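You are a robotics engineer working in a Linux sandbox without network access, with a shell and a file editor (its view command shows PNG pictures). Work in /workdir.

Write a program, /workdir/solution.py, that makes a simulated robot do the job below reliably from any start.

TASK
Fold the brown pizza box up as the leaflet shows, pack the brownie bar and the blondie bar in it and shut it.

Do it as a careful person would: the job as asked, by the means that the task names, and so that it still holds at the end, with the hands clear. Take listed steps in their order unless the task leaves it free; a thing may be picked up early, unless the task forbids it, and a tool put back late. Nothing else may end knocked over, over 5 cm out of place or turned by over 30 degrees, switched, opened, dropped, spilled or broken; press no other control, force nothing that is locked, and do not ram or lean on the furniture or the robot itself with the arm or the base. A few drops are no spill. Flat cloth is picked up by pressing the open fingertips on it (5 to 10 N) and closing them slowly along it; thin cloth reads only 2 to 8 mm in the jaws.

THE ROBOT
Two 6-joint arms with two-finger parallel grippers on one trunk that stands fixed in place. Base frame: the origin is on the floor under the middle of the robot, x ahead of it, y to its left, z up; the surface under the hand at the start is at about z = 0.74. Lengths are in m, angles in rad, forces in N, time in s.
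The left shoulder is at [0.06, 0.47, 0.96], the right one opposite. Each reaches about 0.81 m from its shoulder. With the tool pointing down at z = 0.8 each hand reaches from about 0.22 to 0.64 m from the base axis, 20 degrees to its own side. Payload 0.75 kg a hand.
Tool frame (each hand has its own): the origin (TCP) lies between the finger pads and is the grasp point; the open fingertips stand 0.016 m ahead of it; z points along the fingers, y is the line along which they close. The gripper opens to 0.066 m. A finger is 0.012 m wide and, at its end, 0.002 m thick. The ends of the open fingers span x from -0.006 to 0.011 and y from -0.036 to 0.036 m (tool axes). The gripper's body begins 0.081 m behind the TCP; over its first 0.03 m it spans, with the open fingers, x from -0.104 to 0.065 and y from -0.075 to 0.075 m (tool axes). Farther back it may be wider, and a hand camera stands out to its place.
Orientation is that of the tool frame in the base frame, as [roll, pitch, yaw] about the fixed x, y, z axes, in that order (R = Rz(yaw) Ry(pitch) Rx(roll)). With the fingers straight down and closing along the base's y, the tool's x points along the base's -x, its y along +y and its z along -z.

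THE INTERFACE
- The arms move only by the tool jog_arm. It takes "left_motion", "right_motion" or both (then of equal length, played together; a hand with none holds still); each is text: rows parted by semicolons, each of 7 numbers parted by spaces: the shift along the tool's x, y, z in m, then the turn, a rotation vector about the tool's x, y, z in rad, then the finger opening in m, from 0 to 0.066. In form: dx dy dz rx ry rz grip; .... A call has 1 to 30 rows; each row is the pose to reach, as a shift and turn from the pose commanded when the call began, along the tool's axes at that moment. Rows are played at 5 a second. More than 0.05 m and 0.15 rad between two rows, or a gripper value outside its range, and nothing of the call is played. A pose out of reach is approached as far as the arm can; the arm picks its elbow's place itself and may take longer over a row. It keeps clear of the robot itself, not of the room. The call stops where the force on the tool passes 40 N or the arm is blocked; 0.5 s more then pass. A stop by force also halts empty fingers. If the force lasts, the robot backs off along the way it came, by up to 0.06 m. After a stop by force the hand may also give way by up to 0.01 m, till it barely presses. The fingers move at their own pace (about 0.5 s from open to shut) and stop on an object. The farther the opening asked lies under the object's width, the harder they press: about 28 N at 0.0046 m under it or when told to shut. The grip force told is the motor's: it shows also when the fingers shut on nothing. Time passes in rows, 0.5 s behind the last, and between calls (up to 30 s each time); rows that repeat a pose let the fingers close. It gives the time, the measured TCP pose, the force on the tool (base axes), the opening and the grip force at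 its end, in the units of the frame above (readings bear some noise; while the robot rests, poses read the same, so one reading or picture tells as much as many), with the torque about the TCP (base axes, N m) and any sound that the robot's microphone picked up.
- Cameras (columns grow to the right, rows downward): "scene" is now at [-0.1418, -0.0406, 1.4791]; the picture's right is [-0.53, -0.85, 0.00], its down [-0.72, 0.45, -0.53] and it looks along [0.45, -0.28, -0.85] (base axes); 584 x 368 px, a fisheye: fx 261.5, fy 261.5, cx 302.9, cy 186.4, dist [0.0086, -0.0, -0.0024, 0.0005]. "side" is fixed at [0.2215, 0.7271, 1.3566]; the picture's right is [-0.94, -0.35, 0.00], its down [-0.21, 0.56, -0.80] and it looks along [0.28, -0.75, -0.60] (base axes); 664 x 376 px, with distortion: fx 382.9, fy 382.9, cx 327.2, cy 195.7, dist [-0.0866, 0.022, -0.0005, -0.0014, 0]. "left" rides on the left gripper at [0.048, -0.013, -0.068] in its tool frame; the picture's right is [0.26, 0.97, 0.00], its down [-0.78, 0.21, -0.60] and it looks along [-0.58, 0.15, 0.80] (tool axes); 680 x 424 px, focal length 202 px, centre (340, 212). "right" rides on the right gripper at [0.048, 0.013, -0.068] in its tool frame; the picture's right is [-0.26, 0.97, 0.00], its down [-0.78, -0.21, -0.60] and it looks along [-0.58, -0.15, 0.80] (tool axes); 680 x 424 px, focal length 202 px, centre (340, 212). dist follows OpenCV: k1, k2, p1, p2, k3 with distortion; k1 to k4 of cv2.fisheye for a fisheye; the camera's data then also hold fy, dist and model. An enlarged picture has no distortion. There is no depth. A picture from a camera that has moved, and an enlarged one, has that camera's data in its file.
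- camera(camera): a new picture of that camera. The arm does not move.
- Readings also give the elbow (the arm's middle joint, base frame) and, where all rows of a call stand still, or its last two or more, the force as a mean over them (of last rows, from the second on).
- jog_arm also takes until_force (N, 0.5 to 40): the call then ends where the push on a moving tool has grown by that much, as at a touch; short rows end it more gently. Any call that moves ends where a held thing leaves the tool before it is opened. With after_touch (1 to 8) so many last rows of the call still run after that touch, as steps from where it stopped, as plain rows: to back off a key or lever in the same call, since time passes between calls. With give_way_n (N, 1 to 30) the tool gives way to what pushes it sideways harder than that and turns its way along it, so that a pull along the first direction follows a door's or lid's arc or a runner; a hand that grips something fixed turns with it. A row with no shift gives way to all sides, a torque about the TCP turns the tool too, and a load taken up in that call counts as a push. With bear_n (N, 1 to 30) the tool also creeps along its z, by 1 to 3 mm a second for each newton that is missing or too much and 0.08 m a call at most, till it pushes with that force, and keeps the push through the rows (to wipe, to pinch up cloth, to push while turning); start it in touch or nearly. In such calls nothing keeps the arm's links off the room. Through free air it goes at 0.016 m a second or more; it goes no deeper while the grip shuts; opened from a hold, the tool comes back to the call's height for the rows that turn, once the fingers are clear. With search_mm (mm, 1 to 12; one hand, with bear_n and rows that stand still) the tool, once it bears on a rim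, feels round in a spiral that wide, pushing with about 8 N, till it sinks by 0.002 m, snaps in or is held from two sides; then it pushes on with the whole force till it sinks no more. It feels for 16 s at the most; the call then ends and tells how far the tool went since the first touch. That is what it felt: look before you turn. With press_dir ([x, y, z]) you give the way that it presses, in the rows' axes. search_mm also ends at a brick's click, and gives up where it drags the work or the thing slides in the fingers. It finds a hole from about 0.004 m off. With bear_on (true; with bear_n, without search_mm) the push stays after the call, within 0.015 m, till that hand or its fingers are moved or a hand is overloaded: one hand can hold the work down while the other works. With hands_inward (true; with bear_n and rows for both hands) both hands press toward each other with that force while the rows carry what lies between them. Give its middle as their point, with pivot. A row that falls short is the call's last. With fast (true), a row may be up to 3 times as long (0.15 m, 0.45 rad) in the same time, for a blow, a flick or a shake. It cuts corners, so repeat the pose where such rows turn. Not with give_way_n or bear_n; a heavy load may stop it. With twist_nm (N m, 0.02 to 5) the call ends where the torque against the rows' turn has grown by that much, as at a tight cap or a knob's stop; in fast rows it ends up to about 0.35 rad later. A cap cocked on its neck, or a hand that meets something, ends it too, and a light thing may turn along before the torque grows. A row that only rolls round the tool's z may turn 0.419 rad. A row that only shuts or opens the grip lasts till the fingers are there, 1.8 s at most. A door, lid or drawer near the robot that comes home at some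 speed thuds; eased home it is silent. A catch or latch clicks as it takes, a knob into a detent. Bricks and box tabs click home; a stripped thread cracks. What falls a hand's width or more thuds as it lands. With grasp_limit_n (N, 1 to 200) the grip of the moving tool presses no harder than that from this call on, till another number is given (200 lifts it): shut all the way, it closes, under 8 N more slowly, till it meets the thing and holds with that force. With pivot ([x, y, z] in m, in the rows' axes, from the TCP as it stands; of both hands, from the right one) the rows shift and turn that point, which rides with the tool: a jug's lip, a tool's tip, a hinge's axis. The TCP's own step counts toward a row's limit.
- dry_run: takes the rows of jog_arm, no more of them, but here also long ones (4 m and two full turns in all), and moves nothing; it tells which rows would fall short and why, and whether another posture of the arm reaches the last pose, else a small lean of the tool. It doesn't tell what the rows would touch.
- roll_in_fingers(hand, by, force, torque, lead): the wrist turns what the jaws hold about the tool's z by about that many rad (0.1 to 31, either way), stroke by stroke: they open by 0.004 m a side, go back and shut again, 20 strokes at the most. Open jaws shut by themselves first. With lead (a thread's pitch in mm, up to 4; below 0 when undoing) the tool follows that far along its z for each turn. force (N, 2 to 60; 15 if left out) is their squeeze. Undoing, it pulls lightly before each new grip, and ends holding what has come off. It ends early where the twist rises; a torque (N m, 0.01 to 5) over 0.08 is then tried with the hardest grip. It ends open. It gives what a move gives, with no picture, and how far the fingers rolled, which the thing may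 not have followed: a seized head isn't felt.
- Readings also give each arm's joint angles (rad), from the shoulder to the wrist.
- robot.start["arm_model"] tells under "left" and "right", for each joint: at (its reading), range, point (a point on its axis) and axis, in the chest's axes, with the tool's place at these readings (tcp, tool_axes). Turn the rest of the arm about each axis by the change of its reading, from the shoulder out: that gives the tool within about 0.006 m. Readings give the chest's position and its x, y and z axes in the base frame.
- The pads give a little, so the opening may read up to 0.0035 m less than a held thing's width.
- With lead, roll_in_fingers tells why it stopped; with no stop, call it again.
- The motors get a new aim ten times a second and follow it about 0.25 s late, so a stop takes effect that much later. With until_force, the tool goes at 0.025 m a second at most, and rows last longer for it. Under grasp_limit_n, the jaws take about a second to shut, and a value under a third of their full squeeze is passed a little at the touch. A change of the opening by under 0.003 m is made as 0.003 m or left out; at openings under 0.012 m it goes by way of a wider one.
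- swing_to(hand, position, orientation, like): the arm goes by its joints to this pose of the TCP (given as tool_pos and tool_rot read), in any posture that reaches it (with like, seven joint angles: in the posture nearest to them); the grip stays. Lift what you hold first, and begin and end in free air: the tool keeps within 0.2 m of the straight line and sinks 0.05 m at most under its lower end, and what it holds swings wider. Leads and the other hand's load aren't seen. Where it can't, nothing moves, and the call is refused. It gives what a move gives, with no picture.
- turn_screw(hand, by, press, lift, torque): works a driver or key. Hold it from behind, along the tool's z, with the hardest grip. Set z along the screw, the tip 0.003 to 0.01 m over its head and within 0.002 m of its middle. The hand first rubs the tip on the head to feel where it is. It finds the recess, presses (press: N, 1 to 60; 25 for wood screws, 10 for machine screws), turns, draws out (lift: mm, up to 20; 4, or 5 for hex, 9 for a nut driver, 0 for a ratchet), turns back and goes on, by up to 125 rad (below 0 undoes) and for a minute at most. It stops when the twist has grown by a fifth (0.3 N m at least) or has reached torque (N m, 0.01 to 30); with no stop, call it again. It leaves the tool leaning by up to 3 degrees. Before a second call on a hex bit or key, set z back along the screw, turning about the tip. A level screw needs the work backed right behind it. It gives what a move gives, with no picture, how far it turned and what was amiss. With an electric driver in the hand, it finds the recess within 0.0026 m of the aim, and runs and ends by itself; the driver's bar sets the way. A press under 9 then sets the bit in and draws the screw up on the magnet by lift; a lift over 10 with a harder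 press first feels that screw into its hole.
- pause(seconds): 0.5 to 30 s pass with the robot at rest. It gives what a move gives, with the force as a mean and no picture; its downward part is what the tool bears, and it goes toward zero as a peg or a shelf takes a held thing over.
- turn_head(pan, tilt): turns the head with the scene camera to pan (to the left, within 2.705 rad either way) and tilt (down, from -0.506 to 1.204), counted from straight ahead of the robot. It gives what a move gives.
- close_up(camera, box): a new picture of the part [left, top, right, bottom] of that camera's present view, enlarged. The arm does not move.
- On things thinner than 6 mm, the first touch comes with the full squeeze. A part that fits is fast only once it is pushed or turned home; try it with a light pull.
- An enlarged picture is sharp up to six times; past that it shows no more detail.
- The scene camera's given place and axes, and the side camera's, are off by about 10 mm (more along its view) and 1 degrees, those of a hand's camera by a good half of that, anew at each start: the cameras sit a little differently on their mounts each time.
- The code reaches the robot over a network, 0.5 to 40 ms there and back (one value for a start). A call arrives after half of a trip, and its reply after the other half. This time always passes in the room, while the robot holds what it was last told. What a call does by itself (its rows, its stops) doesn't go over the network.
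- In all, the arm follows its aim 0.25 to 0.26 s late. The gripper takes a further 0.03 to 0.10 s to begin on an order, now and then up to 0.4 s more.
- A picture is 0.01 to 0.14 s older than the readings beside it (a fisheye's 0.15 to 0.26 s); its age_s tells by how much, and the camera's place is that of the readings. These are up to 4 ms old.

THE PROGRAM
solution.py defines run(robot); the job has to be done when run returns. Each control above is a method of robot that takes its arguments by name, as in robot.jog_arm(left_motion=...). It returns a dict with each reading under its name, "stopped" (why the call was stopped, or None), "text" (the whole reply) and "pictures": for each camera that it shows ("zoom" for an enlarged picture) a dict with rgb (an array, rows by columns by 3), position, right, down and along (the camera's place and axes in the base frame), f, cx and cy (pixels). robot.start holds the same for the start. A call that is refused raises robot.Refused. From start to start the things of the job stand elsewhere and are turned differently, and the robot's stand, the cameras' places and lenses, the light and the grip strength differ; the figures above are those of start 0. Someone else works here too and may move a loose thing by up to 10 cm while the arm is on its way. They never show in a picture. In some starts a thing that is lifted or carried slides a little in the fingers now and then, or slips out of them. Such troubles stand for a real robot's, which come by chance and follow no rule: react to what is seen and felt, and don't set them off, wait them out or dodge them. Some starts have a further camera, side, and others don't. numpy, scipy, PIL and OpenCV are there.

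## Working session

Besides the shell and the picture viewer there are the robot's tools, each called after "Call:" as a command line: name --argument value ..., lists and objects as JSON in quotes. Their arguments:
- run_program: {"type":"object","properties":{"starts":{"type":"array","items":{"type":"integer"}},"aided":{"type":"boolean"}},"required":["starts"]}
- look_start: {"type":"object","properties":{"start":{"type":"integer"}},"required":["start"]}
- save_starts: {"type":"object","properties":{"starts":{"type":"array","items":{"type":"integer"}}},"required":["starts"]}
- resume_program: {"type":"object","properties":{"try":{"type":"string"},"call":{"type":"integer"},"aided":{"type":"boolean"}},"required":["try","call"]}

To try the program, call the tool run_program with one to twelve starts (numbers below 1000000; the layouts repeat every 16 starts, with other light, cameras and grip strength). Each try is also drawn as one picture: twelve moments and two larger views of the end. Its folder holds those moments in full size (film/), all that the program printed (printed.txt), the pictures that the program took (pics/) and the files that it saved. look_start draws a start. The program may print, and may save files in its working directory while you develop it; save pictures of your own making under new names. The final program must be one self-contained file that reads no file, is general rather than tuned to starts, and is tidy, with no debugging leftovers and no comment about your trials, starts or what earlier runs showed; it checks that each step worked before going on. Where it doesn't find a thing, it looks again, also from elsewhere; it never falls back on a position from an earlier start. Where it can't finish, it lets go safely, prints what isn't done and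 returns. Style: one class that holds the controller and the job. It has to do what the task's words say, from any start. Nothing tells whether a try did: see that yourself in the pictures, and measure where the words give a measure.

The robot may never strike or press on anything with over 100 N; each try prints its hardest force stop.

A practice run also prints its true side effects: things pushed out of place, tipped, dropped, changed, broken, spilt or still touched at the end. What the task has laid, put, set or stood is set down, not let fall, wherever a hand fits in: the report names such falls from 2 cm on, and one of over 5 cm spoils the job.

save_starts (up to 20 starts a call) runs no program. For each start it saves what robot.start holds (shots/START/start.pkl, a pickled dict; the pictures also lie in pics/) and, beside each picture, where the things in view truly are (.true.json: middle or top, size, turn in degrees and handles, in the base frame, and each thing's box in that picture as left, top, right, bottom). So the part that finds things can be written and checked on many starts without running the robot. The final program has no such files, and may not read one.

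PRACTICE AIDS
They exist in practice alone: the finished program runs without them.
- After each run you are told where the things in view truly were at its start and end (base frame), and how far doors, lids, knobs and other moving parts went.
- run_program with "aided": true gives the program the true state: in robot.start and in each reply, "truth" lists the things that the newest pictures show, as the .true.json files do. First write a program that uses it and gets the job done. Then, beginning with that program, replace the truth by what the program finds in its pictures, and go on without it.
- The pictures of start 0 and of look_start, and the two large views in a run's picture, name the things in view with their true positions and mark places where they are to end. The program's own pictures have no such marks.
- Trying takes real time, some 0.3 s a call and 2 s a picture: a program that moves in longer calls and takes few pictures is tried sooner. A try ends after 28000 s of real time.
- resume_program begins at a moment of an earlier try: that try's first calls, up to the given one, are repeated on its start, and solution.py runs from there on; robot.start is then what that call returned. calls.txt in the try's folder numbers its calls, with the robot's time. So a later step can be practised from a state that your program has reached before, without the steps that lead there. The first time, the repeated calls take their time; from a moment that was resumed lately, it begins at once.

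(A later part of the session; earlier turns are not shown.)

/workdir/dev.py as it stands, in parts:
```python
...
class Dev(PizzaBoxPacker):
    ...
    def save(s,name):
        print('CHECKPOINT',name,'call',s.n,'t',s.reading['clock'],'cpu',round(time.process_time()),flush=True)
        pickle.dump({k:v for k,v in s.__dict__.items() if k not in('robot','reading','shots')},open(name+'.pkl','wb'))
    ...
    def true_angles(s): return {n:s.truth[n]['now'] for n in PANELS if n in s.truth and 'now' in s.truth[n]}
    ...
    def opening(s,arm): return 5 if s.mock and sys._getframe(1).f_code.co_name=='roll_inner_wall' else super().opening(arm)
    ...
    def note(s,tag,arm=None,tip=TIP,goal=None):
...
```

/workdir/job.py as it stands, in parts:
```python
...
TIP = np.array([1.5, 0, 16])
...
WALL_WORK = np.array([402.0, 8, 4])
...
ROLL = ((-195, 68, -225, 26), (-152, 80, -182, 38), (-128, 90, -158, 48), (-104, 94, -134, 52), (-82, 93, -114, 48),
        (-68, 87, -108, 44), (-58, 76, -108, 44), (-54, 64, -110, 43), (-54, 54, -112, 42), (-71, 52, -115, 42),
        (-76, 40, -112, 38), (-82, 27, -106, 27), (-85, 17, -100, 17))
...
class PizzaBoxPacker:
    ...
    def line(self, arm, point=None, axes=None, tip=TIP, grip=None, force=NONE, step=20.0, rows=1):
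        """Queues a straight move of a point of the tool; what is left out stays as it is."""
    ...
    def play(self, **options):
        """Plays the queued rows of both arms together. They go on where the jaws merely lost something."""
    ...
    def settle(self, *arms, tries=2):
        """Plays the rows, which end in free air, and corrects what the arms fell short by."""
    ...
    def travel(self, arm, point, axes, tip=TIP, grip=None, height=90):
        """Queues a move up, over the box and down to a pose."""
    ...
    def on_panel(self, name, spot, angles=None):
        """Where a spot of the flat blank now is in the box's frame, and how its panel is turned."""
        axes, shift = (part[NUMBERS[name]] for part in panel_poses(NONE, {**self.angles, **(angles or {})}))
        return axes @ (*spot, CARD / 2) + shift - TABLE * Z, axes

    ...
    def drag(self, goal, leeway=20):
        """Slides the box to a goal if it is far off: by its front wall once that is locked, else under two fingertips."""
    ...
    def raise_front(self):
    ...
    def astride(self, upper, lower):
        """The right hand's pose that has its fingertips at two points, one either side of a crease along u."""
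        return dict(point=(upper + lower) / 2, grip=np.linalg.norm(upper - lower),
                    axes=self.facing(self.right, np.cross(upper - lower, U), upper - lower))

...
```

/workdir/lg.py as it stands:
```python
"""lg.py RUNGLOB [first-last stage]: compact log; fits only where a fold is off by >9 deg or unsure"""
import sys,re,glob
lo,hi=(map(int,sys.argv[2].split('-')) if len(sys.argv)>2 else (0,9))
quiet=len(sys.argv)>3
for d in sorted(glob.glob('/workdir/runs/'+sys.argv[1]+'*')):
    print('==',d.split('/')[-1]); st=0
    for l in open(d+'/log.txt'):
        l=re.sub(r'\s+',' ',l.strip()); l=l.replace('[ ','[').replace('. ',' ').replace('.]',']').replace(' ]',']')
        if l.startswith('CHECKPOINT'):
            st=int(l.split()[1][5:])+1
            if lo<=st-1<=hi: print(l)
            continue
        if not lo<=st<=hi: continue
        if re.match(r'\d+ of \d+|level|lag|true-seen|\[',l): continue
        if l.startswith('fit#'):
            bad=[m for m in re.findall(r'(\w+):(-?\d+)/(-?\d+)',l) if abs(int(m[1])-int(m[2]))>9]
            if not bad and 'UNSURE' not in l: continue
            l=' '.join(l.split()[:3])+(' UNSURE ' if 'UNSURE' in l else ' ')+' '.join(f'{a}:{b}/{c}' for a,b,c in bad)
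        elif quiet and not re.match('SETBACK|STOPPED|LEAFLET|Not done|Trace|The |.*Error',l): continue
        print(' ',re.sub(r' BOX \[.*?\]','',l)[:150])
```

```bash
cd /workdir; python3 lg.py 054_start30 0-4; python3 lg.py 054 0-9 q; grep -h HIGH runs/054*/log.txt | awk '{print $3,$4}' | sort | uniq -c
```

```text
== 054_start30
  box 0.60 [322 168 40]
  adjusted 2.6 [4, 4]
  brownie 0.91 [466 -56 58]
  gap 0
  brownie 0.95 [469 -57.5 57]
  brownie 0.93 [469 -57.5 57]
  gripped 0.0447 3.0 err [-0.1 5.1 8.4]
  down err [4.7 -0.1 11.9]
  brownie 0.95 [589 -206.5 25.5]
  gap 34
  blondie 0.95 [590 164 66]
  gap 6
  hold 14 [0 2 22] [50.5 85.8 3.7]
  hold 14 [-0 2 19] [2.3 -133.6 5.6]
  hold 14 [1 -0 18] [-0.5 84.9 5.9]
  hold 14 [-2 -2 19] [2.6 -128.9 5]
  adjusted 2.3 [3, 3]
CHECKPOINT stage0 call 121 t 197.1 cpu 18
  hold 27 [-6 1 27] [69.8 63.2 4.8]
  caught err [-0.1 -4.9 1.2]
  lift err [-1 -4.2 -6.8] NS=19
  scoop err [-5.4 0.4 2.7] NS=64
  hold 27 [-2 -5 32] [-68.6 51.4 4.8] NS=28
  caught err [-0.9 -2.2 4.4] FS=3
  lift err [-2.1 0.5 0.8] FS=31
  scoop err [1 0.4 1.5] FS=69
  hold 25 [0 2 28] [-19.1 -68.9 4.1] FS=32
  125 err [7.9 0.8 6.2] FS=108
  peak err [-1.3 -0.9 -1.2] FS=143 FFE=-10 FBE=-10
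  hold 25 [-2 1 25] [40.1 80.8 5.2] FS=82 FFE=-0 FBE=-0
  125 err [-3.4 1 -1.3] NS=122
  peak err [2.6 0.3 -0.3] NS=141 NFE=-8 NBE=-8
CHECKPOINT stage1 call 173 t 308.9 cpu 24
  peak err [-0.1 3.3 2.7] NS=86 NFE=135 NBE=-0
  peak err [2.3 -5.2 -2] FS=88 FFE=135 NS=82 NFE=77
CHECKPOINT stage2 call 192 t 356.9 cpu 25
  fit#195 pry 554/628 top:-9/1 inner:10/0
  caught err [1.9 0.4 0.5]
  lift err [1.3 0.9 -0.3] top=13 inner=14
  scoop err [1.2 0.5 -0.7] front=3 inner=55
  fit#202 pry 584/657 inner:36/25
  front up [0.6 -96.1 73.8] front=75 top=8 inner=39 FS=78 FFE=86 NS=77 NFE=86
  roll 45 err [-1.7 8 9.1] front=83 top=12 inner=79 FS=81 FFE=88 NS=81 NFE=88
  back front=47 top=3 inner=40 FFE=80 NFE=80
  roll 37 err [-2 9.7 12.9] front=84 top=11 inner=93 FS=84 FFE=89 NS=84 NFE=89
  back front=48 top=3 inner=49 FS=82 FFE=81 NS=82 NFE=80
  roll 37 err [-1.5 -0.8 0.9] front=71 FS=78 FFE=85 NS=78 NFE=85
  pinch 2.9 [55.4 -95 19.9] front=90 top=-9 inner=20 FFE=90 NFE=90
  SETBACK the inner wall did not come down
  box 0.90 [390 16 7.5] front=49 top=1 inner=47 FFE=80 NFE=78
  fit#235 find_anew 1281/1377 NFE:68/78
  hold 25 [1 -0 29] [40.5 82.7 4.9] FFE=78
  roll 45 err [-3.2 0.9 -2.3] front=68 FS=76 FFE=83 NS=76 NFE=83
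  back front=38 top=-1 inner=37 FFE=78 NFE=77
  roll 36 err [-1.8 -1.8 0.7] front=69 top=1 inner=47 FFE=83 NFE=83
  pinch 3.1 [57.2 -93.7 19.9] front=90 top=-10 inner=21 FFE=90 NFE=90
  pressed 5.4 [-57.4 -81.3 35.3] front=86 top=-5
  fit#259 lock_front 1234/1369 NFE:67/77
  SETBACK the tabs did not catch front=50 top=-1 inner=36 FFE=78 NFE=77
  box 0.90 [382 24 13.5]
  hold 14 [0 -2 16] [2.4 201.6 2.6]
  hold 14 [1 2 18] [-0.8 -23.4 3.2]
  hold 25 [-2 -1 25] [40.6 82.2 4.9]
  roll 46 err [-4 13.4 12.8] front=84 top=6 inner=80 FS=78 FFE=96 NS=78 NFE=96
  back front=50 top=2 inner=47 FFE=79 NFE=79
  roll 37 err [-2 13.2 13.3] front=88 top=8 inner=92 FS=84 FFE=97 NS=84 NFE=97
  back front=50 top=2 inner=50 FS=82 FFE=81 NS=82 NFE=81
  roll 36 err [-2.3 -1.3 0.2] front=70 FS=79 FFE=85 NS=78 NFE=84
  pinch 4.3 [54.3 -95.4 18.6] front=86 top=-13 inner=33 FFE=88 NFE=88
  pressed 7.1 [-59.8 -83.4 36.2] front=83 top=-6 inner=27
  fit#320 lock_front 1279/1397 NFE:67/78
  SETBACK the tabs did not catch front=50 top=-2 inner=38 FFE=78 NFE=78
  box 0.91 [394 16 12.1]
  fit#337 find_anew 1273/1395 NFE:64/78
  hold 14 [-1 -1 19] [1.4 201.4 3.7]
  hold 14 [-3 -2 20] [2.3 -27.5 3.2]
  fit#354 drag 1301/1427 NFE:63/77
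  hold 25 [0 1 26] [41.6 84.1 4.9]
  roll 46 err [-2.1 2.2 -1.9] front=69 inner=50 FS=76 FFE=84 NS=76 NFE=84
  back front=39 inner=38 FFE=78 NFE=77
  roll 37 err [-2.2 15.9 13.9] front=91 top=6 inner=90 FS=83 FFE=105 NS=83 NFE=104
  STOPPED 363 roll_inner_wall/lock_front stopped in row 15 (right hand): the held thing left the tool; the commanded pose is now th
  back front=39 top=-2 inner=38 FS=82 FFE=78 NS=81 NFE=77
  roll 37 err [-0.8 10.1 5.3] front=87 top=10 inner=104 FS=85 FFE=89 NS=85 NFE=89
  pinch 5.1 [56.8 -93.3 28.6] front=90 top=54 inner=126 FS=88 NS=88
  SOUND 372 heard: click, click
  pressed 6.3 [-55.4 -86.8 55.8] top=90 inner=90 back=-2 TILT 1
  fit#382 lock_front 1106/1214 top:52/89 inner:107/90 NFE:73/90
CHECKPOINT stage3 call 382 t 855.3 cpu 49
  peak err [1.5 -1.6 0.8] top=88 inner=92 NBE=149
  peak err [9.6 4.3 3] back=0 FBE=153 NS=90 NBE=86
CHECKPOINT stage4 call 410 t 929.1 cpu 50
== 054_start19
CHECKPOINT stage0 call 139 t 224.4 cpu 15
CHECKPOINT stage1 call 189 t 332.7 cpu 22
CHECKPOINT stage2 call 208 t 380.0 cpu 23
  fit#211 pry 555/616 top:-11/1 inner:10/0
  fit#218 pry 587/663 inner:36/26
  fit#246 lock_front 1128/1200 top:52/90 inner:104/89
CHECKPOINT stage3 call 246 t 478.3 cpu 29
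CHECKPOINT stage4 call 274 t 553.1 cpu 30
CHECKPOINT stage5 call 336 t 684.5 cpu 39
CHECKPOINT stage6 call 377 t 796.5 cpu 43
CHECKPOINT stage7 call 427 t 865.5 cpu 44
CHECKPOINT stage8 call 451 t 935.1 cpu 47
== 054_start30
CHECKPOINT stage0 call 121 t 197.1 cpu 18
CHECKPOINT stage1 call 173 t 308.9 cpu 24
CHECKPOINT stage2 call 192 t 356.9 cpu 25
  fit#195 pry 554/628 top:-9/1 inner:10/0
  fit#202 pry 584/657 inner:36/25
  SETBACK the inner wall did not come down
  fit#235 find_anew 1281/1377 NFE:68/78
  fit#259 lock_front 1234/1369 NFE:67/77
  SETBACK the tabs did not catch front=50 top=-1 inner=36 FFE=78 NFE=77
  fit#320 lock_front 1279/1397 NFE:67/78
  SETBACK the tabs did not catch front=50 top=-2 inner=38 FFE=78 NFE=78
  fit#337 find_anew 1273/1395 NFE:64/78
  fit#354 drag 1301/1427 NFE:63/77
  STOPPED 363 roll_inner_wall/lock_front stopped in row 15 (right hand): the held thing left the tool; the commanded pose is now th
  fit#382 lock_front 1106/1214 top:52/89 inner:107/90 NFE:73/90
CHECKPOINT stage3 call 382 t 855.3 cpu 49
CHECKPOINT stage4 call 410 t 929.1 cpu 50
CHECKPOINT stage5 call 472 t 1061.0 cpu 59
CHECKPOINT stage6 call 514 t 1174.4 cpu 64
CHECKPOINT stage7 call 564 t 1246.2 cpu 66
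CHECKPOINT stage8 call 588 t 1315.3 cpu 69
== 054_start35
CHECKPOINT stage0 call 122 t 191.7 cpu 13
CHECKPOINT stage1 call 174 t 301.7 cpu 19
CHECKPOINT stage2 call 193 t 349.3 cpu 21
  fit#203 pry 559/632 inner:37/22
  fit#231 lock_front 1099/1121 top:53/90 inner:103/90 NFE:78/90
CHECKPOINT stage3 call 231 t 448.1 cpu 27
CHECKPOINT stage4 call 259 t 524.0 cpu 28
CHECKPOINT stage5 call 321 t 656.9 cpu 36
CHECKPOINT stage6 call 362 t 769.3 cpu 40
CHECKPOINT stage7 call 411 t 837.5 cpu 42
CHECKPOINT stage8 call 435 t 907.2 cpu 46
== 054_start37
CHECKPOINT stage0 call 56 t 89.0 cpu 6
CHECKPOINT stage1 call 109 t 195.8 cpu 12
CHECKPOINT stage2 call 128 t 243.3 cpu 13
CHECKPOINT stage3 call 166 t 342.8 cpu 19
CHECKPOINT stage4 call 193 t 416.6 cpu 20
CHECKPOINT stage5 call 266 t 567.9 cpu 30
CHECKPOINT stage6 call 307 t 680.2 cpu 34
CHECKPOINT stage7 call 358 t 755.1 cpu 36
CHECKPOINT stage8 call 381 t 824.2 cpu 39
== 054_start39
CHECKPOINT stage0 call 56 t 90.5 cpu 7
CHECKPOINT stage1 call 108 t 194.9 cpu 12
CHECKPOINT stage2 call 127 t 242.4 cpu 14
  fit#130 pry 567/621 inner:10/-0
CHECKPOINT stage3 call 165 t 341.6 cpu 20
CHECKPOINT stage4 call 193 t 417.1 cpu 22
CHECKPOINT stage5 call 255 t 549.1 cpu 30
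CHECKPOINT stage6 call 296 t 661.2 cpu 34
CHECKPOINT stage7 call 346 t 728.7 cpu 36
CHECKPOINT stage8 call 370 t 797.7 cpu 39
== 054_start41
CHECKPOINT stage0 call 102 t 155.5 cpu 12
CHECKPOINT stage1 call 154 t 264.4 cpu 18
CHECKPOINT stage2 call 173 t 311.5 cpu 20
  fit#183 pry 640/706 inner:35/21
  fit#211 lock_front 1136/1185 top:53/89 inner:107/90
CHECKPOINT stage3 call 211 t 409.6 cpu 26
CHECKPOINT stage4 call 239 t 484.6 cpu 27
  STOPPED 285 raise_back/raise_lid stopped in row 13 (right hand): the force on the tool passed its limit at 40 N (the readin
  SETBACK stopped in row 13 (right hand): the force on the tool passed its limit at 40 N (the readings are from after the stop); the commanded pose is n
CHECKPOINT stage5 call 320 t 655.6 cpu 39
CHECKPOINT stage6 call 361 t 767.1 cpu 43
CHECKPOINT stage7 call 411 t 835.7 cpu 44
CHECKPOINT stage8 call 435 t 904.7 cpu 48
== 054_start44
CHECKPOINT stage0 call 56 t 88.7 cpu 6
CHECKPOINT stage1 call 109 t 195.2 cpu 11
CHECKPOINT stage2 call 128 t 242.6 cpu 13
CHECKPOINT stage3 call 165 t 340.0 cpu 19
CHECKPOINT stage4 call 193 t 414.9 cpu 21
CHECKPOINT stage5 call 256 t 547.9 cpu 29
CHECKPOINT stage6 call 297 t 659.8 cpu 33
CHECKPOINT stage7 call 347 t 726.9 cpu 35
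CHECKPOINT stage8 call 371 t 796.0 cpu 38
== 054_start46
CHECKPOINT stage0 call 131 t 211.9 cpu 13
CHECKPOINT stage1 call 184 t 324.0 cpu 19
CHECKPOINT stage2 call 203 t 371.7 cpu 20
CHECKPOINT stage3 call 241 t 469.9 cpu 26
CHECKPOINT stage4 call 269 t 545.6 cpu 27
CHECKPOINT stage5 call 321 t 659.1 cpu 34
CHECKPOINT stage6 call 362 t 771.3 cpu 38
CHECKPOINT stage7 call 412 t 844.6 cpu 40
CHECKPOINT stage8 call 436 t 913.9 cpu 43
      1 catch/pry right
      4 crease_side/raise_sides right
      1 pry/pry_side left
      2 pry/pry_side right
```

```bash
cd /workdir && for d in runs/05[024]_start*; do echo "== ${d#runs/}"; grep -E "^ *(roll|pinch |pressed [0-9]|back )" $d/log.txt | sed -E 's/ BOX \[.*\]//; s/ +/ /g; s/ (FS|NS|FFE|NFE)=/ \1/g' | grep -v "^ back" | cut -c1-110; done
```

```text
== 050_start1
roll 45 err [-1.2 10.5 12.6] front=85 top=11 inner=78 FS81 FFE92 NS81 NFE92
back front=49 top=2 inner=40 FFE80 NFE80
roll 36 err [-4.3 11.2 6. ] front=88 top=9 inner=108 FS85 FFE89 NS85 NFE89
pinch 5.0 [ 54.2 -92.2 26.2] front=90 top=53 inner=126 FS88 NS88
pressed 6.3 [-54.4 -86.9 54.1] top=90 inner=90
== 050_start10
roll 46 err [-0.4 9.4 10.2] front=85 top=12 inner=74 FS80 FFE94 NS80 NFE94
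back front=49 top=2 inner=37 FFE80 NFE80
roll 36 err [-2.1 9.5 7.2] front=86 top=9 inner=101 FS85 FFE89 NS85 NFE89
pinch 5.9 [ 56.6 -93.5 28.1] front=90 top=52 inner=126 FS88 NS88
pressed 6.6 [-54.7 -88.7 56.4] top=91 inner=89
== 050_start14
roll 46 err [ 0.4 8.9 10.2] front=82 top=14 inner=77 FS81 FFE88 NS81 NFE88
back front=49 top=4 inner=39 FFE80 NFE80
roll 36 err [-1.5 10.5 8.2] front=87 top=12 inner=99 FS84 FFE89 NS84 NFE89
pinch 5.3 [ 58.1 -92.2 35.6] front=90 top=52 inner=127 FS88 NS88
pressed 6.4 [-55.4 -89.8 54.7] top=90 inner=91
== 050_start2
roll 45 err [ 0.7 10.2 13.4] front=86 top=14 inner=73 FS80 FFE98 NFE99
back front=50 top=4 inner=37 FFE80 NFE80
roll 37 err [-1.9 10. 7.8] front=88 top=10 inner=107 FS85 FFE89 NS85 NFE89
pinch 5.0 [ 56.6 -92.3 28.1] front=90 top=54 inner=126 FS88 NS88
pressed 6.3 [-55.6 -91.4 56.9] top=91 inner=90 back=-2 TILT 1
== 050_start3
roll 46 err [-0.4 8.3 9.3] front=82 top=19 inner=69 FS80 FFE91 NS80 NFE91
back front=49 top=8 inner=34 FFE80 NFE80
roll 36 err [-1.9 11.4 8.5] front=84 top=16 inner=92 FS85 FFE89 NS85 NFE89
pinch 4.9 [ 55. -90. 25.8] front=90 top=54 inner=126 FS88 NS88
pressed 6.2 [-54.4 -90.2 56.1] top=90 inner=90
== 050_start5
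roll 45 err [ 1.4 7.3 11.7] front=83 top=15 inner=74 FS80 FFE91 NS80 NFE91
back front=49 top=4 inner=37 FFE80 NFE80
roll 36 err [-0.7 7.5 6.7] front=85 top=13 inner=102 FS86 FFE89 NS86 NFE89
pinch 5.0 [ 55.2 -94. 22.4] front=90 top=53 inner=126 FS88 NS88
pressed 6.5 [-55.3 -87.7 56.1] top=93 inner=87
== 050_start7
roll 46 err [-2.9 8.9 10.2] front=83 top=12 inner=80 FS81 FFE88 NS81 NFE88
back front=48 top=2 inner=41 FFE80 NFE80
roll 37 err [-4. 9.5 8.1] front=85 top=9 inner=103 FS86 FFE89 NS86 NFE89
pinch 4.9 [ 53. -93.2 28. ] front=90 top=53 inner=126 FS88 NS88
pressed 6.2 [-54.8 -87.6 56.9] top=89 inner=91
== 050_start9
roll 46 err [-1.7 11. 10.4] front=82 top=12 inner=79 FS81 FFE88 NS81 NFE88
back front=49 top=2 inner=40 FFE80 NFE80
roll 37 err [-3.7 11. 5.9] front=86 top=10 inner=104 FS85 FFE89 NS85 NFE89
pinch 4.9 [ 56.6 -92.1 33.8] front=90 top=51 inner=128 FS88 NS88
pressed 6.2 [-55.8 -86.6 53.7] top=91 inner=90
== 052_start16
roll 46 err [-2.4 8.6 8.4] front=84 top=12 inner=81 FS82 FFE88 NS82 NFE88
back front=48 top=2 inner=42 FFE80 NFE80
roll 37 err [-2. 10.3 9.3] front=84 top=10 inner=101 FS86 FFE89 NS86 NFE89
pinch 4.8 [ 54.1 -92. 27.4] front=90 top=53 inner=127 FS89 NS89
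pressed 6.3 [-52.6 -87.7 54.6] top=91 inner=89
== 052_start19
== 052_start22
roll 46 err [-0.3 7.6 12.5] front=83 top=12 inner=77 FS80 FFE90 NS80 NFE90
back front=50 top=2 inner=39 FFE80 NFE80
roll 36 err [-3.5 10.5 7.9] front=86 top=8 inner=104 FS85 FFE89 NS85 NFE89
pinch 5.2 [ 53.3 -93.3 25.7] front=90 top=54 inner=126 FS88 NS88
pressed 6.3 [-55.5 -87. 55.6] top=90 inner=90 TILT 1
== 052_start24
roll 46 err [ 0.2 8.8 10.7] front=83 top=13 inner=77 FS81 FFE90 NS81 NFE90
back front=50 top=3 inner=39 FFE80 NFE80
roll 36 err [-3.2 10.8 8.1] front=86 top=11 inner=102 FS85 FFE89 NS85 NFE89
pinch 5.2 [ 54.9 -91.5 23.1] front=90 top=54 inner=126 FS88 NS88
pressed 6.4 [-56.2 -86.3 55.7] top=92 inner=88 TILT 1
== 052_start25
roll 46 err [-0.3 10.6 11.5] front=88 top=15 inner=68 FS79 FFE99 NS79 NFE99
back front=50 top=4 inner=34 FFE80 NFE80
roll 36 err [-2.8 10. 7.1] front=86 top=12 inner=100 FS85 FFE89 NS85 NFE89
pinch 5.3 [ 57.4 -93. 24.9] front=90 top=53 inner=126 FS88 NS88
pressed 6.6 [-55.5 -88.8 53.8] top=90 inner=90
== 052_start28
roll 46 err [-3.3 8.6 8.4] front=84 top=11 inner=82 FS82 NS82
back front=48 top=2 inner=42 FFE80 NFE80
roll 37 err [-3.8 10.8 11.3] front=85 top=9 inner=98 FS84 FFE89 NS84 NFE89
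back front=37 top=-2 inner=39 FFE78 NS80 NFE77
roll 36 err [0.8 9.5 6.5] front=85 top=8 inner=107 FS86 FFE89 NS86 NFE89
pinch 4.9 [ 56.7 -92.3 23.5] front=90 top=54 inner=126 FS89 NS89
pressed 6.5 [-52.4 -88.8 57.1] top=91 inner=89
== 052_start29
roll 45 err [-1.4 9.5 6.7] front=85 top=11 inner=83 FS82 FFE89 NS82 NFE89
back front=48 top=2 inner=43 FFE80 NFE80
roll 36 err [-1.1 10.5 10.8] front=84 top=10 inner=99 FS85 FFE89 NS85 NFE89
pinch 6.3 [ 55.6 -90.4 21.2] front=90 top=54 inner=125 FS89 NS89
pressed 6.3 [-54.1 -88.9 57.3] top=89 inner=91
== 052_start30
== 054_start19
roll 45 err [-1.5 9.8 9.3] front=81 top=12 inner=79 FS81 FFE88 NS81 NFE88
back front=46 top=2 inner=41 FFE79 NFE79
roll 37 err [-2.1 10.3 9. ] front=85 top=10 inner=98 FS84 FFE89 NS84 NFE89
pinch 4.8 [ 53.9 -91.3 28.4] front=90 top=53 inner=126 FS88 NS88
pressed 6.4 [-51. -88.5 57.2] top=91 inner=89
== 054_start30
roll 45 err [-1.7 8. 9.1] front=83 top=12 inner=79 FS81 FFE88 NS81 NFE88
back front=47 top=3 inner=40 FFE80 NFE80
roll 37 err [-2. 9.7 12.9] front=84 top=11 inner=93 FS84 FFE89 NS84 NFE89
back front=48 top=3 inner=49 FS82 FFE81 NS82 NFE80
roll 37 err [-1.5 -0.8 0.9] front=71 FS78 FFE85 NS78 NFE85
pinch 2.9 [ 55.4 -95. 19.9] front=90 top=-9 inner=20 FFE90 NFE90
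roll 45 err [-3.2 0.9 -2.3] front=68 FS76 FFE83 NS76 NFE83
back front=38 top=-1 inner=37 FFE78 NFE77
roll 36 err [-1.8 -1.8 0.7] front=69 top=1 inner=47 FFE83 NFE83
pinch 3.1 [ 57.2 -93.7 19.9] front=90 top=-10 inner=21 FFE90 NFE90
pressed 5.4 [-57.4 -81.3 35.3] front=86 top=-5
roll 46 err [-4. 13.4 12.8] front=84 top=6 inner=80 FS78 FFE96 NS78 NFE96
back front=50 top=2 inner=47 FFE79 NFE79
roll 37 err [-2. 13.2 13.3] front=88 top=8 inner=92 FS84 FFE97 NS84 NFE97
back front=50 top=2 inner=50 FS82 FFE81 NS82 NFE81
roll 36 err [-2.3 -1.3 0.2] front=70 FS79 FFE85 NS78 NFE84
pinch 4.3 [ 54.3 -95.4 18.6] front=86 top=-13 inner=33 FFE88 NFE88
pressed 7.1 [-59.8 -83.4 36.2] front=83 top=-6 inner=27
roll 46 err [-2.1 2.2 -1.9] front=69 inner=50 FS76 FFE84 NS76 NFE84
back front=39 inner=38 FFE78 NFE77
roll 37 err [-2.2 15.9 13.9] front=91 top=6 inner=90 FS83 FFE105 NS83 NFE104
back front=39 top=-2 inner=38 FS82 FFE78 NS81 NFE77
roll 37 err [-0.8 10.1 5.3] front=87 top=10 inner=104 FS85 FFE89 NS85 NFE89
pinch 5.1 [ 56.8 -93.3 28.6] front=90 top=54 inner=126 FS88 NS88
pressed 6.3 [-55.4 -86.8 55.8] top=90 inner=90 back=-2 TILT 1
== 054_start35
roll 46 err [-0.5 7.2 9.2] front=83 top=13 inner=76 FS81 FFE88 NS81
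back front=49 top=3 inner=39 FFE80 NFE80
roll 37 err [-1.2 10.7 10.2] front=85 top=10 inner=94 FS84 FFE89 NS84 NFE89
pinch 5.0 [ 57.5 -92.3 30.6] front=90 top=53 inner=126 FS88 NS88
pressed 6.3 [-55.1 -86.6 52.8] top=91 inner=90
== 054_start37
roll 46 err [-2.1 8.5 8.6] front=84 top=10 inner=82 FS81 FFE88 NS81 NFE88
back front=47 top=2 inner=42 FFE80 NFE80
roll 36 err [-2.4 10.2 10.5] front=84 top=9 inner=99 FS85 FFE89 NS85 NFE89
pinch 4.9 [ 53.4 -91. 27.3] front=90 top=53 inner=126 FS89 NS89
pressed 6.4 [-55.2 -87.1 57.1] top=91 inner=90
== 054_start39
roll 46 err [ 1.4 10.9 12.6] front=88 top=16 inner=69 FS79 FFE103 NFE104
back front=51 top=5 inner=35 FFE80 NS80 NFE80
roll 36 err [-2.3 9.4 4.4] front=87 top=12 inner=109 FS86 FFE89 NS86 NFE89
pinch 5.0 [ 55.7 -92.1 23.7] front=90 top=54 inner=126 FS88 NS88
pressed 6.5 [-54.3 -88.6 57.7] top=89 inner=91
== 054_start41
roll 46 err [-0. 12.4 12.2] front=90 top=12 inner=71 FFE102 NFE101
back front=50 top=2 inner=36 FFE80 NS80 NFE80
roll 36 err [-4.2 8.8 3.8] front=87 top=10 inner=110 FS86 FFE89 NS86 NFE89
pinch 5.0 [ 55.4 -93.5 25.4] front=90 top=54 inner=126 FS88 NS88
pressed 6.2 [-55.5 -89.8 54.7] top=90 inner=90 TILT 1
== 054_start44
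roll 46 err [-2.4 9.5 7.9] front=85 top=12 inner=81 FS82 FFE89 NS82 NFE89
back front=48 top=3 inner=42 FFE80 NFE80
roll 36 err [-3.4 9.7 7.6] front=85 top=10 inner=103 FS86 FFE89 NS86 NFE89
pinch 4.9 [ 54.1 -92.2 27.3] front=90 top=53 inner=126 FS88 NS88
pressed 6.2 [-55.8 -88. 55.4] top=91 inner=90
== 054_start46
roll 45 err [-1.2 10.5 8.9] front=83 top=12 inner=79 FS81 FFE88 NS81 NFE88
back front=48 top=3 inner=41 FFE80 NFE80
roll 37 err [-1.9 11.4 8.8] front=85 top=10 inner=99 FS85 FFE89 NS85 NFE89
pinch 5.1 [ 55.3 -90.8 29.7] front=90 top=53 inner=126 FS88 NS88
pressed 6.4 [-56. -87.8 54.4] top=90 inner=90
```

```bash
cd /workdir && sed -n 120,150p dev.py; sed -n '/CHECKPOINT stage2/,/SETBACK/p' runs/054_start30/log.txt | cut -c1-220; echo; sed -n '/CHECKPOINT stage2/,/CHECKPOINT stage3/p' runs/054_start46/log.txt | cut -c1-220
```

```text
        o=[tag]
        if arm is not None:
            p=s.pose(arm,tip)[0]; o+=[p] if goal is None else ['err',p-goal]
        if s.truth:
            A=s.true_angles(); o.append(' '.join(f'{SHORT(k)}={v:.0f}' for k,v in A.items() if abs(v-s.shown.get(k,0))>1.5))
            s.shown.update({k:v for k,v in A.items() if abs(v-s.shown.get(k,0))>1.5})
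            d=s.true_box()-s.box
            if abs(d-s.d).max()>1.0: o+=['BOX',d]; s.d=d
            if s.truth['brown pizza box'].get('tilt'): o+=['TILT',s.truth['brown pizza box']['tilt']]
        print(*o,flush=True)
def logged(robot,f):
    if type(robot).__name__=='Mock': return f()
    import contextlib
    with open('log.txt','w',buffering=1) as o,contextlib.redirect_stdout(o):
        try: f()
        except Exception: traceback.print_exc(file=o); raise
    L=open('log.txt').read().split('\n'); print(sum('SETBACK' in l for l in L),'setbacks',*[l for l in L if 'Not done' in l])
CHECKPOINT stage2 call 192 t 356.9 cpu 25
  fit#195 pry 554/628  dbox [-0.3 -0.2 -0. ] true-fit [-0.9 -3.1 -0.2] top:-9/1 inner:10/0
level 0.5 FS=82 FFE=78 BOX [-1.  -2.7 -0.2]
caught err [1.9 0.4 0.5] 
lift err [ 1.3  0.9 -0.3] top=13 inner=14
scoop err [ 1.2  0.5 -0.7] front=3 inner=55
  fit#202 pry 584/657  dbox [ 0.4 -0.3  0.5] true-fit [-0.4 -2.5 -0.2] top:-4/2 inner:36/25
front up [  0.6 -96.1  73.8] front=75 top=8 inner=39 FS=78 FFE=86 NS=77 NFE=86
  fit#208 raise_front 665/767  dbox [-1.   2.7 -0.1] true-fit [ 1.4 -4.7 -0.1] front:41/40 top:1/3 inner:25/25 FS:78/78 NS:78/77
roll 45 err [-1.7  8.   9.1] front=83 top=12 inner=79 FS=81 FFE=88 NS=81 NFE=88 BOX [ 1.7 -4.3 -0.1]
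back front=47 top=3 inner=40 FFE=80 NFE=80
roll 37 err [-2.   9.7 12.9] front=84 top=11 inner=93 FS=84 FFE=89 NS=84 NFE=89
back front=48 top=3 inner=49 FS=82 FFE=81 NS=82 NFE=80
roll 37 err [-1.5 -0.8  0.9] front=71 FS=78 FFE=85 NS=78 NFE=85
pinch 2.9 [ 55.4 -95.   19.9] front=90 top=-9 inner=20 FFE=90 NFE=90
SETBACK the inner wall did not come down 

CHECKPOINT stage2 call 203 t 371.7 cpu 20
  fit#206 pry 623/662  dbox [-0.4  0.5 -0.1] true-fit [-2.6 -2.4  0.4] top:-7/0 inner:7/0
level 0.6 FS=82 FFE=78 BOX [-2.6 -2.1  0.4]
caught err [-2.3  0.1  0.2] 
lift err [0.  1.8 1.9] top=14 inner=15
scoop err [ 0.2 -0.8  0.6] inner=58
  fit#213 pry 637/661  dbox [-0.6 -0.7  0.2] true-fit [-2.  -0.4  0.1] top:-3/2 inner:34/26
front up [  0.5 -94.7  73.1] front=76 top=8 inner=40 FS=77 FFE=86 NS=78 NFE=86 BOX [-2.4  0.6  0.1]
  fit#219 raise_front 634/716  dbox [-0.   2.3  0.1] true-fit [-2.4 -1.8 -0. ] front:40/40 top:3/3 inner:26/26 FS:78/77 NS:78/78
roll 45 err [-1.2 10.5  8.9] front=83 top=12 inner=79 FS=81 FFE=88 NS=81 NFE=88 BOX [-2.2 -1.4 -0. ]
back front=48 top=3 inner=41 FFE=80 NFE=80
roll 37 err [-1.9 11.4  8.8] front=85 top=10 inner=99 FS=85 FFE=89 NS=85 NFE=89
pinch 5.1 [ 55.3 -90.8  29.7] front=90 top=53 inner=126 FS=88 NS=88 BOX [-0.2 -1.4  0.6]
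SOUND 231 heard: click, click
pressed 6.4 [-56.  -87.8  54.4] top=90 inner=90 BOX [-0.2  0.6  1.1]
  fit#241 lock_front 1150/1191  dbox [3.2 2.5 1. ] true-fit [-3.4 -2.8  0.1] front:89/90 top:89/89 inner:94/90 FS:90/89 FFE:85/90 NS:90/89 NFE:92/90
CHECKPOINT stage3 call 241 t 469.9 cpu 26
```

```bash
cd /workdir && sed -n '/SETBACK the inner/,/CHECKPOINT stage3/p' runs/054_start30/log.txt | sed -E 's/ +/ /g' | cut -c1-170; echo; for d in runs/05[024]_start*; do grep -E "fit#[0-9]+ raise_front|^roll" $d/log.txt | head -3 | sed -E 's/ +/ /g' | awk -v d=${d#runs/} 'NR==1{match($0,/true-fit \[[^]]*\]/); printf "%s %s", d, substr($0,RSTART,RLENGTH)} NR>1{match($0,/err \[[^]]*\]/); printf " | %s", substr($0,RSTART+4,RLENGTH-4); match($0,/front=[0-9]+/); printf " %s", substr($0,RSTART,RLENGTH); match($0,/FFE=[0-9]+/); printf " %s", substr($0,RSTART,RLENGTH)} END{print ""}'; done
```

```text
SETBACK the inner wall did not come down 
box 0.90 [390. 16. 7.5] front=49 top=1 inner=47 FFE=80 NFE=78 BOX [-2.3 6.7 0.5]
 fit#235 find_anew 1281/1377 dbox [4.9 0.8 1. ] true-fit [-0.9 -3.8 -0.5] front:47/49 top:3/1 inner:48/47 NFE:68/78
hold 25 [ 1. -0. 29.] [40.5 82.7 4.9] FFE=78 BOX [-0.9 -3.8 -0.5]
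roll 45 err [-3.2 0.9 -2.3] front=68 FS=76 FFE=83 NS=76 NFE=83
back front=38 top=-1 inner=37 FFE=78 NFE=77
roll 36 err [-1.8 -1.8 0.7] front=69 top=1 inner=47 FFE=83 NFE=83
pinch 3.1 [ 57.2 -93.7 19.9] front=90 top=-10 inner=21 FFE=90 NFE=90
pressed 5.4 [-57.4 -81.3 35.3] front=86 top=-5 BOX [-6.9 -5.8 4.1]
 fit#259 lock_front 1234/1369 dbox [-11.5 10.3 4.9] true-fit [-0.4 -4.1 -0.1] front:46/50 top:2/-1 inner:40/36 NFE:67/77
SETBACK the tabs did not catch front=50 top=-1 inner=36 FFE=78 NFE=77 BOX [-0.4 -4.1 -0.1]
box 0.90 [382. 24. 13.5] 
 fit#276 find_anew 1249/1388 dbox [ 1.6 3.5 -0. ] true-fit [-0.6 -4.5 -0.1] front:45/50 top:8/-1 inner:34/36 NFE:68/77
hold 14 [ 0. -2. 16.] [ 2.4 201.6 2.6] 
hold 14 [ 1. 2. 18.] [ -0.8 -23.4 3.2] 
lag [ 1.8 1.1 -0. ] front=47 BOX [ 3. -5. 2.3]
lag [-3.7 5.2 -0. ] 
lag [0.6 1.5 0. ] 
lag [-4.2 5.8 0. ] 
 fit#293 drag 1323/1454 dbox [ 3.6 -1.3 2.2] true-fit [-0.6 -3.7 -0.4] front:43/47 top:7/-1 NFE:68/77
hold 25 [-2. -1. 25.] [40.6 82.2 4.9] BOX [-0.6 -3.7 -0.4]
roll 46 err [-4. 13.4 12.8] front=84 top=6 inner=80 FS=78 FFE=96 NS=78 NFE=96
back front=50 top=2 inner=47 FFE=79 NFE=79
roll 37 err [-2. 13.2 13.3] front=88 top=8 inner=92 FS=84 FFE=97 NS=84 NFE=97
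back front=50 top=2 inner=50 FS=82 FFE=81 NS=82 NFE=81
roll 36 err [-2.3 -1.3 0.2] front=70 FS=79 FFE=85 NS=78 NFE=84
pinch 4.3 [ 54.3 -95.4 18.6] front=86 top=-13 inner=33 FFE=88 NFE=88
pressed 7.1 [-59.8 -83.4 36.2] front=83 top=-6 inner=27 BOX [-8.6 -4.7 5.9]
 fit#320 lock_front 1279/1397 dbox [-12.1 9.7 5.9] true-fit [-0.5 -3.4 -0.6] front:46/50 top:2/-2 inner:41/38 NFE:67/78
SETBACK the tabs did not catch front=50 top=-2 inner=38 FFE=78 NFE=78 BOX [-0.5 -3.4 -0.6]
box 0.91 [394. 16. 12.1] 
 fit#337 find_anew 1273/1395 dbox [-0.2 0.7 -0. ] true-fit [-0.8 -3.7 -0.6] front:45/50 top:3/-2 NFE:64/78
hold 14 [-1. -1. 19.] [ 1.4 201.4 3.7] 
hold 14 [-3. -2. 20.] [ 2.3 -27.5 3.2] 
lag [2.4 1.5 0. ] front=48 BOX [ 5. -6. 2.9]
lag [-6.9 4.9 -0. ] 
lag [ 1.2 2.4 -0. ] 
lag [-7.3 5.9 -0. ] 
 fit#354 drag 1301/1427 dbox [ 5.1 -1.8 2.2] true-fit [-0.1 -4.2 -0.5] front:44/48 top:2/-2 NFE:63/77
hold 25 [ 0. 1. 26.] [41.6 84.1 4.9] BOX [-0.1 -4.2 -0.5]
roll 46 err [-2.1 2.2 -1.9] front=69 inner=50 FS=76 FFE=84 NS=76 NFE=84
back front=39 inner=38 FFE=78 NFE=77
roll 37 err [-2.2 15.9 13.9] front=91 top=6 inner=90 FS=83 FFE=105 NS=83 NFE=104
STOPPED 363 roll_inner_wall/lock_front stopped in row 15 (right hand): the held thing left the tool; the commanded pose is now th
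back front=39 top=-2 inner=38 FS=82 FFE=78 NS=81 NFE=77
roll 37 err [-0.8 10.1 5.3] front=87 top=10 inner=104 FS=85 FFE=89 NS=85 NFE=89
pinch 5.1 [ 56.8 -93.3 28.6] front=90 top=54 inner=126 FS=88 NS=88
SOUND 372 heard: click, click
pressed 6.3 [-55.4 -86.8 55.8] top=90 inner=90 back=-2 BOX [4.9 0.8 0.1] TILT 1
 fit#382 lock_front 1106/1214 dbox [5.7 3.6 0.6] true-fit [-0.8 -3.8 -0.5] front:92/90 top:52/89 inner:107/90 FS:90/89 FFE:83/90 NS:90/89 NFE:73/90
CHECKPOINT stage3 call 382 t 855.3 cpu 49

050_start1 true-fit [ 6.5 -2.5 -0.3] | [-1.2 10.5 12.6] front=85 FFE=92 | [-4.3 11.2 6. ] front=88 FFE=89
050_start10 true-fit [-3.8 0.4 -0.7] | [-0.4 9.4 10.2] front=85 FFE=94 | [-2.1 9.5 7.2] front=86 FFE=89
050_start14 true-fit [-2.6 -3.7 -0.1] | [ 0.4 8.9 10.2] front=82 FFE=88 | [-1.5 10.5 8.2] front=87 FFE=89
050_start2 true-fit [-0.5 1.2 -0.2] | [ 0.7 10.2 13.4] front=86 FFE=98 | [-1.9 10. 7.8] front=88 FFE=89
050_start3 true-fit [-0.4 7.1 0.7] | [-0.4 8.3 9.3] front=82 FFE=91 | [-1.9 11.4 8.5] front=84 FFE=89
050_start5 true-fit [0.9 1.8 0.7] | [ 1.4 7.3 11.7] front=83 FFE=91 | [-0.7 7.5 6.7] front=85 FFE=89
050_start7 true-fit [-2. -3.4 -0.3] | [-2.9 8.9 10.2] front=83 FFE=88 | [-4. 9.5 8.1] front=85 FFE=89
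050_start9 true-fit [-0.2 0.9 -0.2] | [-1.7 11. 10.4] front=82 FFE=88 | [-3.7 11. 5.9] front=86 FFE=89
052_start16 true-fit [-2.8 2.4 -0. ] | [-2.4 8.6 8.4] front=84 FFE=88 | [-2. 10.3 9.3] front=84 FFE=89

052_start22 true-fit [-3.6 -9.1 -0.6] | [-0.3 7.6 12.5] front=83 FFE=90 | [-3.5 10.5 7.9] front=86 FFE=89
052_start24 true-fit [ 3.6 -0.4 -0.7] | [ 0.2 8.8 10.7] front=83 FFE=90 | [-3.2 10.8 8.1] front=86 FFE=89
052_start25 true-fit [0.5 0.8 0. ] | [-0.3 10.6 11.5] front=88 FFE=99 | [-2.8 10. 7.1] front=86 FFE=89
052_start28 true-fit [ 2.6 1.2 -0.1] | [-3.3 8.6 8.4] front=84  | [-3.8 10.8 11.3] front=85 FFE=89
052_start29 true-fit [ 5.2 0.1 -0.5] | [-1.4 9.5 6.7] front=85 FFE=89 | [-1.1 10.5 10.8] front=84 FFE=89

054_start19 true-fit [-1. 6. 0.7] | [-1.5 9.8 9.3] front=81 FFE=88 | [-2.1 10.3 9. ] front=85 FFE=89
054_start30 true-fit [ 1.4 -4.7 -0.1] | [-1.7 8. 9.1] front=83 FFE=88 | [-2. 9.7 12.9] front=84 FFE=89
054_start35 true-fit [-1.8 6.4 0.6] | [-0.5 7.2 9.2] front=83 FFE=88 | [-1.2 10.7 10.2] front=85 FFE=89
054_start37 true-fit [1.8 3.4 0.5] | [-2.1 8.5 8.6] front=84 FFE=88 | [-2.4 10.2 10.5] front=84 FFE=89
054_start39 true-fit [-1.8 -2.7 -0.6] | [ 1.4 10.9 12.6] front=88 FFE=103 | [-2.3 9.4 4.4] front=87 FFE=89
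054_start41 true-fit [1.9 0.1 0. ] | [-0. 12.4 12.2] front=90 FFE=102 | [-4.2 8.8 3.8] front=87 FFE=89
054_start44 true-fit [3. 1.8 0. ] | [-2.4 9.5 7.9] front=85 FFE=89 | [-3.4 9.7 7.6] front=85 FFE=89
054_start46 true-fit [-2.4 -1.8 -0. ] | [-1.2 10.5 8.9] front=83 FFE=88 | [-1.9 11.4 8.8] front=85 FFE=89
```

```bash
cd /workdir && cat > solution.py <<'E'
import sys; sys.path.insert(0,'/workdir')
from dev import *
def step(s,steps,tag):
    arm=s.right
    for k,st in steps:
        pose=s.astride(np.array([55.0,*st[:2]]),np.array([55.0,*st[2:]]))
        s.line(arm,**pose,step=8,rows=3); s.play()
        p,ax=s.pose(arm,TIP); y=ax[:,1]*np.sign(ax[1,1]+ax[2,1]); g=s.opening(arm)
        up,lo=p+y*g/2,p-y*g/2; A=s.true_angles()
        c,_=s.on_panel('top',(55,-151.3),A); d=(up-c)[1:]
        print(tag,k,'up',up[1:],'lo',lo[1:],'r %.0f dir %.0f'%(np.hypot(*d),np.degrees(np.arctan2(d[1],-d[0]))%360),'f t i %.0f %.0f %.0f sum %.0f'%(A['front'],A['top'],A['inner'],A['front']+A['top']+A['inner']),'FS %.0f FFE %.0f'%(A['far side'],A['far front ear']),'F',np.round(s.reading['right_force']))
def run(robot):
    s=Dev(robot,'054_start30/stage2'); s.drag(WALL_WORK); s.raise_front()
    arm=s.right; S=list(enumerate(ROLL))
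    poses=[s.astride(np.array([55.0,*st[:2]]),np.array([55.0,*st[2:]])) for st in ROLL]
    s.travel(arm,**poses[0]); s.settle(arm,tries=1); s.save('front')
    for n in range(3):
        step(s,S[1:11 if n else 10],f'P{n}')
        for pose in poses[8::-1]: s.line(arm,**pose,step=12)
        s.play(); s.note('back'); s.save(f'pass{n}')
E
```

```text
(no output)
```

Call:
resume_program --try "054_start30" --call 192 --aided true

```text
start 30: the program ran to its end; ended at 445 s after 50 calls; force stops 0; side effects: bake box is still touched; picture: runs/055_start30/film.png
truly, at the start (base frame, m): brown pizza box middle [0.31, 0.174, 0.741], turned 39.0 degrees; brownie bar middle [0.471, -0.059, 0.75], turned 56.0 degrees; brown pizza box inside top [0.31, 0.175, 0.742], turned 39.0 degrees; blondie bar middle [0.6, 0.16, 0.75], turned 66.0 degrees; brown pizza box left front ear middle [0.297, 0.006, 0.741], turned to -0.0 degrees (shut 90.0, open 0.0); brown pizza box inner wall middle [0.423, 0.037, 0.741], turned to -0.0 degrees (shut 90.0, open 0.0); brown pizza box wall top middle [0.405, 0.058, 0.741], turned to -0.0 degrees (shut 90.0, open 0.0); brown pizza box front wall middle [0.387, 0.08, 0.741], turned to -0.0 degrees (shut 90.0, open 0.0); brown pizza box right back ear middle [0.325, 0.341, 0.741], turned to 0.0 degrees (shut 90.0, open 0.0); brown pizza box right side middle [0.401, 0.248, 0.741], turned to 0.0 degrees (shut 90.0, open 0.0); leaflet middle [0.569, 0.463, 0.873], turned -43.0 degrees; brown pizza box left side middle [0.22, 0.1, 0.741], turned to 0.0 degrees (shut 90.0, open 0.0); brown pizza box back wall middle [0.234, 0.267, 0.741], turned to -0.0 degrees (shut 90.0, open 0.0); brown pizza box right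 lid wing middle [0.241, 0.429, 0.741], turned to 0.0 degrees (shut 90.0, open 0.0); brown pizza box right front ear middle [0.478, 0.154, 0.741], turned to -0.0 degrees (shut 90.0, open 0.0); brown pizza box lid middle [0.16, 0.358, 0.741], turned to 0.0 degrees (shut 90.0, open 0.0)
truly, at the end (base frame, m): brown pizza box middle [0.398, 0.002, 0.741], turned 7.0 degrees; brownie bar middle [0.591, -0.209, 0.75], turned 25.0 degrees; brown pizza box inside top [0.398, 0.003, 0.742], turned 7.0 degrees; blondie bar middle [0.6, 0.16, 0.75], turned 66.0 degrees; brown pizza box right back ear middle [0.477, 0.133, 0.766], turned to -0.3 degrees (shut 90.0, open 0.0); brown pizza box back wall middle [0.383, 0.122, 0.741], turned to 0.5 degrees (shut 90.0, open 0.0); brown pizza box right side middle [0.492, 0.014, 0.767], turned to 82.1 degrees (shut 90.0, open 0.0); brown pizza box wall top middle [0.414, -0.127, 0.783], turned to 1.5 degrees (shut 90.0, open 0.0); brown pizza box inner wall middle [0.413, -0.122, 0.809], turned to 53.1 degrees (shut 90.0, open 0.0); brown pizza box right front ear middle [0.475, -0.086, 0.771], turned to 81.3 degrees (shut 90.0, open 0.0); brown pizza box front wall middle [0.412, -0.108, 0.761], turned to 49.9 degrees (shut 90.0, open 0.0); brown pizza box left back ear middle [0.289, 0.109, 0.766], turned to -0.4 degrees (shut 90.0, open 0.0); brown pizza box lid middle [0.368, 0.238, 0.741], turned to -0.5 degrees (shut 90.0, open 0.0); brown pizza box right lid wing middle [0.475, 0.255, 0.741], turned to 0.2 degrees (shut 90.0, open 0.0); brown pizza box left side middle [0.304, -0.01, 0.767], turned to 81.8 degrees (shut 90.0, open 0.0); brown pizza box left front ear middle [0.344, -0.102, 0.771], turned to 81.1 degrees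 (shut 90.0, open 0.0)
truly, parts that move: brown pizza box left front ear turns from 90 (shut) to 0 (open) degrees: -0 at the start, -7.6 to 134.7 on the way, 81.1 at the end; brown pizza box inner wall turns from 90 (shut) to 0 (open) degrees: -0 at the start, -0 to 104.8 on the way, 53.1 at the end; brown pizza box wall top turns from 90 (shut) to 0 (open) degrees: -0 at the start, -1.5 to 14 on the way, 1.5 at the end; brown pizza box front wall turns from 90 (shut) to 0 (open) degrees: -0 at the start, -0.1 to 92.2 on the way, 49.9 at the end; brown pizza box right back ear turns from 90 (shut) to 0 (open) degrees: 0 at the start, -9.8 to 0.4 on the way, -0.3 at the end; brown pizza box right side turns from 90 (shut) to 0 (open) degrees: 0 at the start, 0 to 142.6 on the way, 82.1 at the end; brown pizza box left side turns from 90 (shut) to 0 (open) degrees: 0 at the start, 0 to 141.5 on the way, 81.8 at the end; brown pizza box back wall turns from 90 (shut) to 0 (open) degrees: -0 at the start, -0 to 0.7 on the way, 0.5 at the end
8 F [6. 6. 3.]
back front=49 top=2 inner=39 FS=81 FFE=80 NS=81 NFE=80 BOX [ 1.5 -3.9 -0.6]
CHECKPOINT pass0 call 219 t 407.6 cpu 3
P1 1 up [-152.3   79.1] lo [-181.9   37.8] r 41 dir 60 f t i 49 2 39 sum 89 FS 81 FFE 80 F [ 1. -0. -3.]
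P1 2 up [-127.5   89.1] lo [-157.1   47.8] r 42 dir 91 f t i 54 2 39 sum 94 FS 81 FFE 81 F [ 0. -0. -2.]
P1 3 up [-103.6   93.1] lo [-133.3   51.9] r 42 dir 109 f t i 66 2 42 sum 110 FS 79 FFE 84 F [-4. -3.  2.]
P1 4 up [-82.6  92.3] lo [-113.7   48.6] r 44 dir 125 f t i 77 3 46 sum 126 FS 79 FFE 86 F [-4. -3.  2.]
P1 5 up [-66.8  86.8] lo [-106.8   43.7] r 45 dir 139 f t i 83 4 53 sum 140 FS 79 FFE 88 F [ 0. -1. -3.]
P1 6 up [-57.4  78.5] lo [-106.8   46.2] r 45 dir 152 f t i 87 6 60 sum 153 FS 79 FFE 89 F [-4. -4.  3.]
P1 7 up [-51.1  68.9] lo [-106.3   47.5] r 45 dir 165 f t i 90 7 70 sum 166 FS 80 FFE 94 F [-4. -5.  3.]
P1 8 up [-47.9  62.3] lo [-105.7   49.2] r 45 dir 174 f t i 92 7 76 sum 174 FS 81 FFE 98 F [-3. -3.  7.]
P1 9 up [-61.7  58.3] lo [-105.8   47.5] r 40 dir 178 f t i 82 10 87 sum 179 FS 82 FFE 88 F [5. 7. 1.]
P1 10 up [-67.1  47.9] lo [-103.6   45. ] r 35 dir 196 f t i 83 10 103 sum 196 FS 86 FFE 89 F [-4. -2.  4.]
STOPPED 230  stopped in row 15 (right hand): the held thing left the tool; the commanded pose is now th
back front=38 top=-2 FFE=78 NFE=77
CHECKPOINT pass1 call 231 t 427.1 cpu 3
P2 1 up [-152.5   78.5] lo [-182.6   36.1] r 44 dir 72 f t i 39 -1 38 sum 76 FS 80 FFE 78 F [-1. -2. -2.]
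P2 2 up [-127.2   88.9] lo [-157.3   46.5] r 45 dir 95 f t i 50 0 47 sum 98 FS 79 FFE 79 F [-0. -0. -2.]
P2 3 up [-103.6   91.3] lo [-133.7   49. ] r 45 dir 114 f t i 61 1 54 sum 117 FS 77 FFE 82 F [-4. -3.  2.]
P2 4 up [-83.2  91.2] lo [-115.    46.4] r 47 dir 129 f t i 72 2 57 sum 130 FS 77 FFE 85 F [-4. -3.  2.]
P2 5 up [-69.2  84.9] lo [-108.5   42.3] r 48 dir 143 f t i 77 3 64 sum 144 FS 77 FFE 86 F [ 0. -1. -2.]
P2 6 up [-58.7  76.2] lo [-107.3   44.6] r 49 dir 157 f t i 80 4 73 sum 158 FS 77 FFE 87 F [-5. -5.  1.]
P2 7 up [-50.1  68.5] lo [-104.3   47.2] r 49 dir 167 f t i 86 5 77 sum 168 FS 78 FFE 97 F [-4. -2.  4.]
P2 8 up [-45.2  63.2] lo [-102.1   49.7] r 48 dir 173 f t i 91 5 78 sum 174 FS 79 FFE 104 F [-4. -2.  5.]
P2 9 up [-59.6  62.7] lo [-103.3   51.2] r 42 dir 172 f t i 83 5 85 sum 173 FS 80 FFE 93 F [4. 7. 4.]
P2 10 up [-68.   47.2] lo [-103.9   44.2] r 34 dir 197 f t i 84 10 105 sum 198 FS 87 FFE 89 F [-1. -1.  4.]
back front=50 top=2 inner=53 FFE=81 NFE=81
CHECKPOINT pass2 call 242 t 445.3 cpu 3
```

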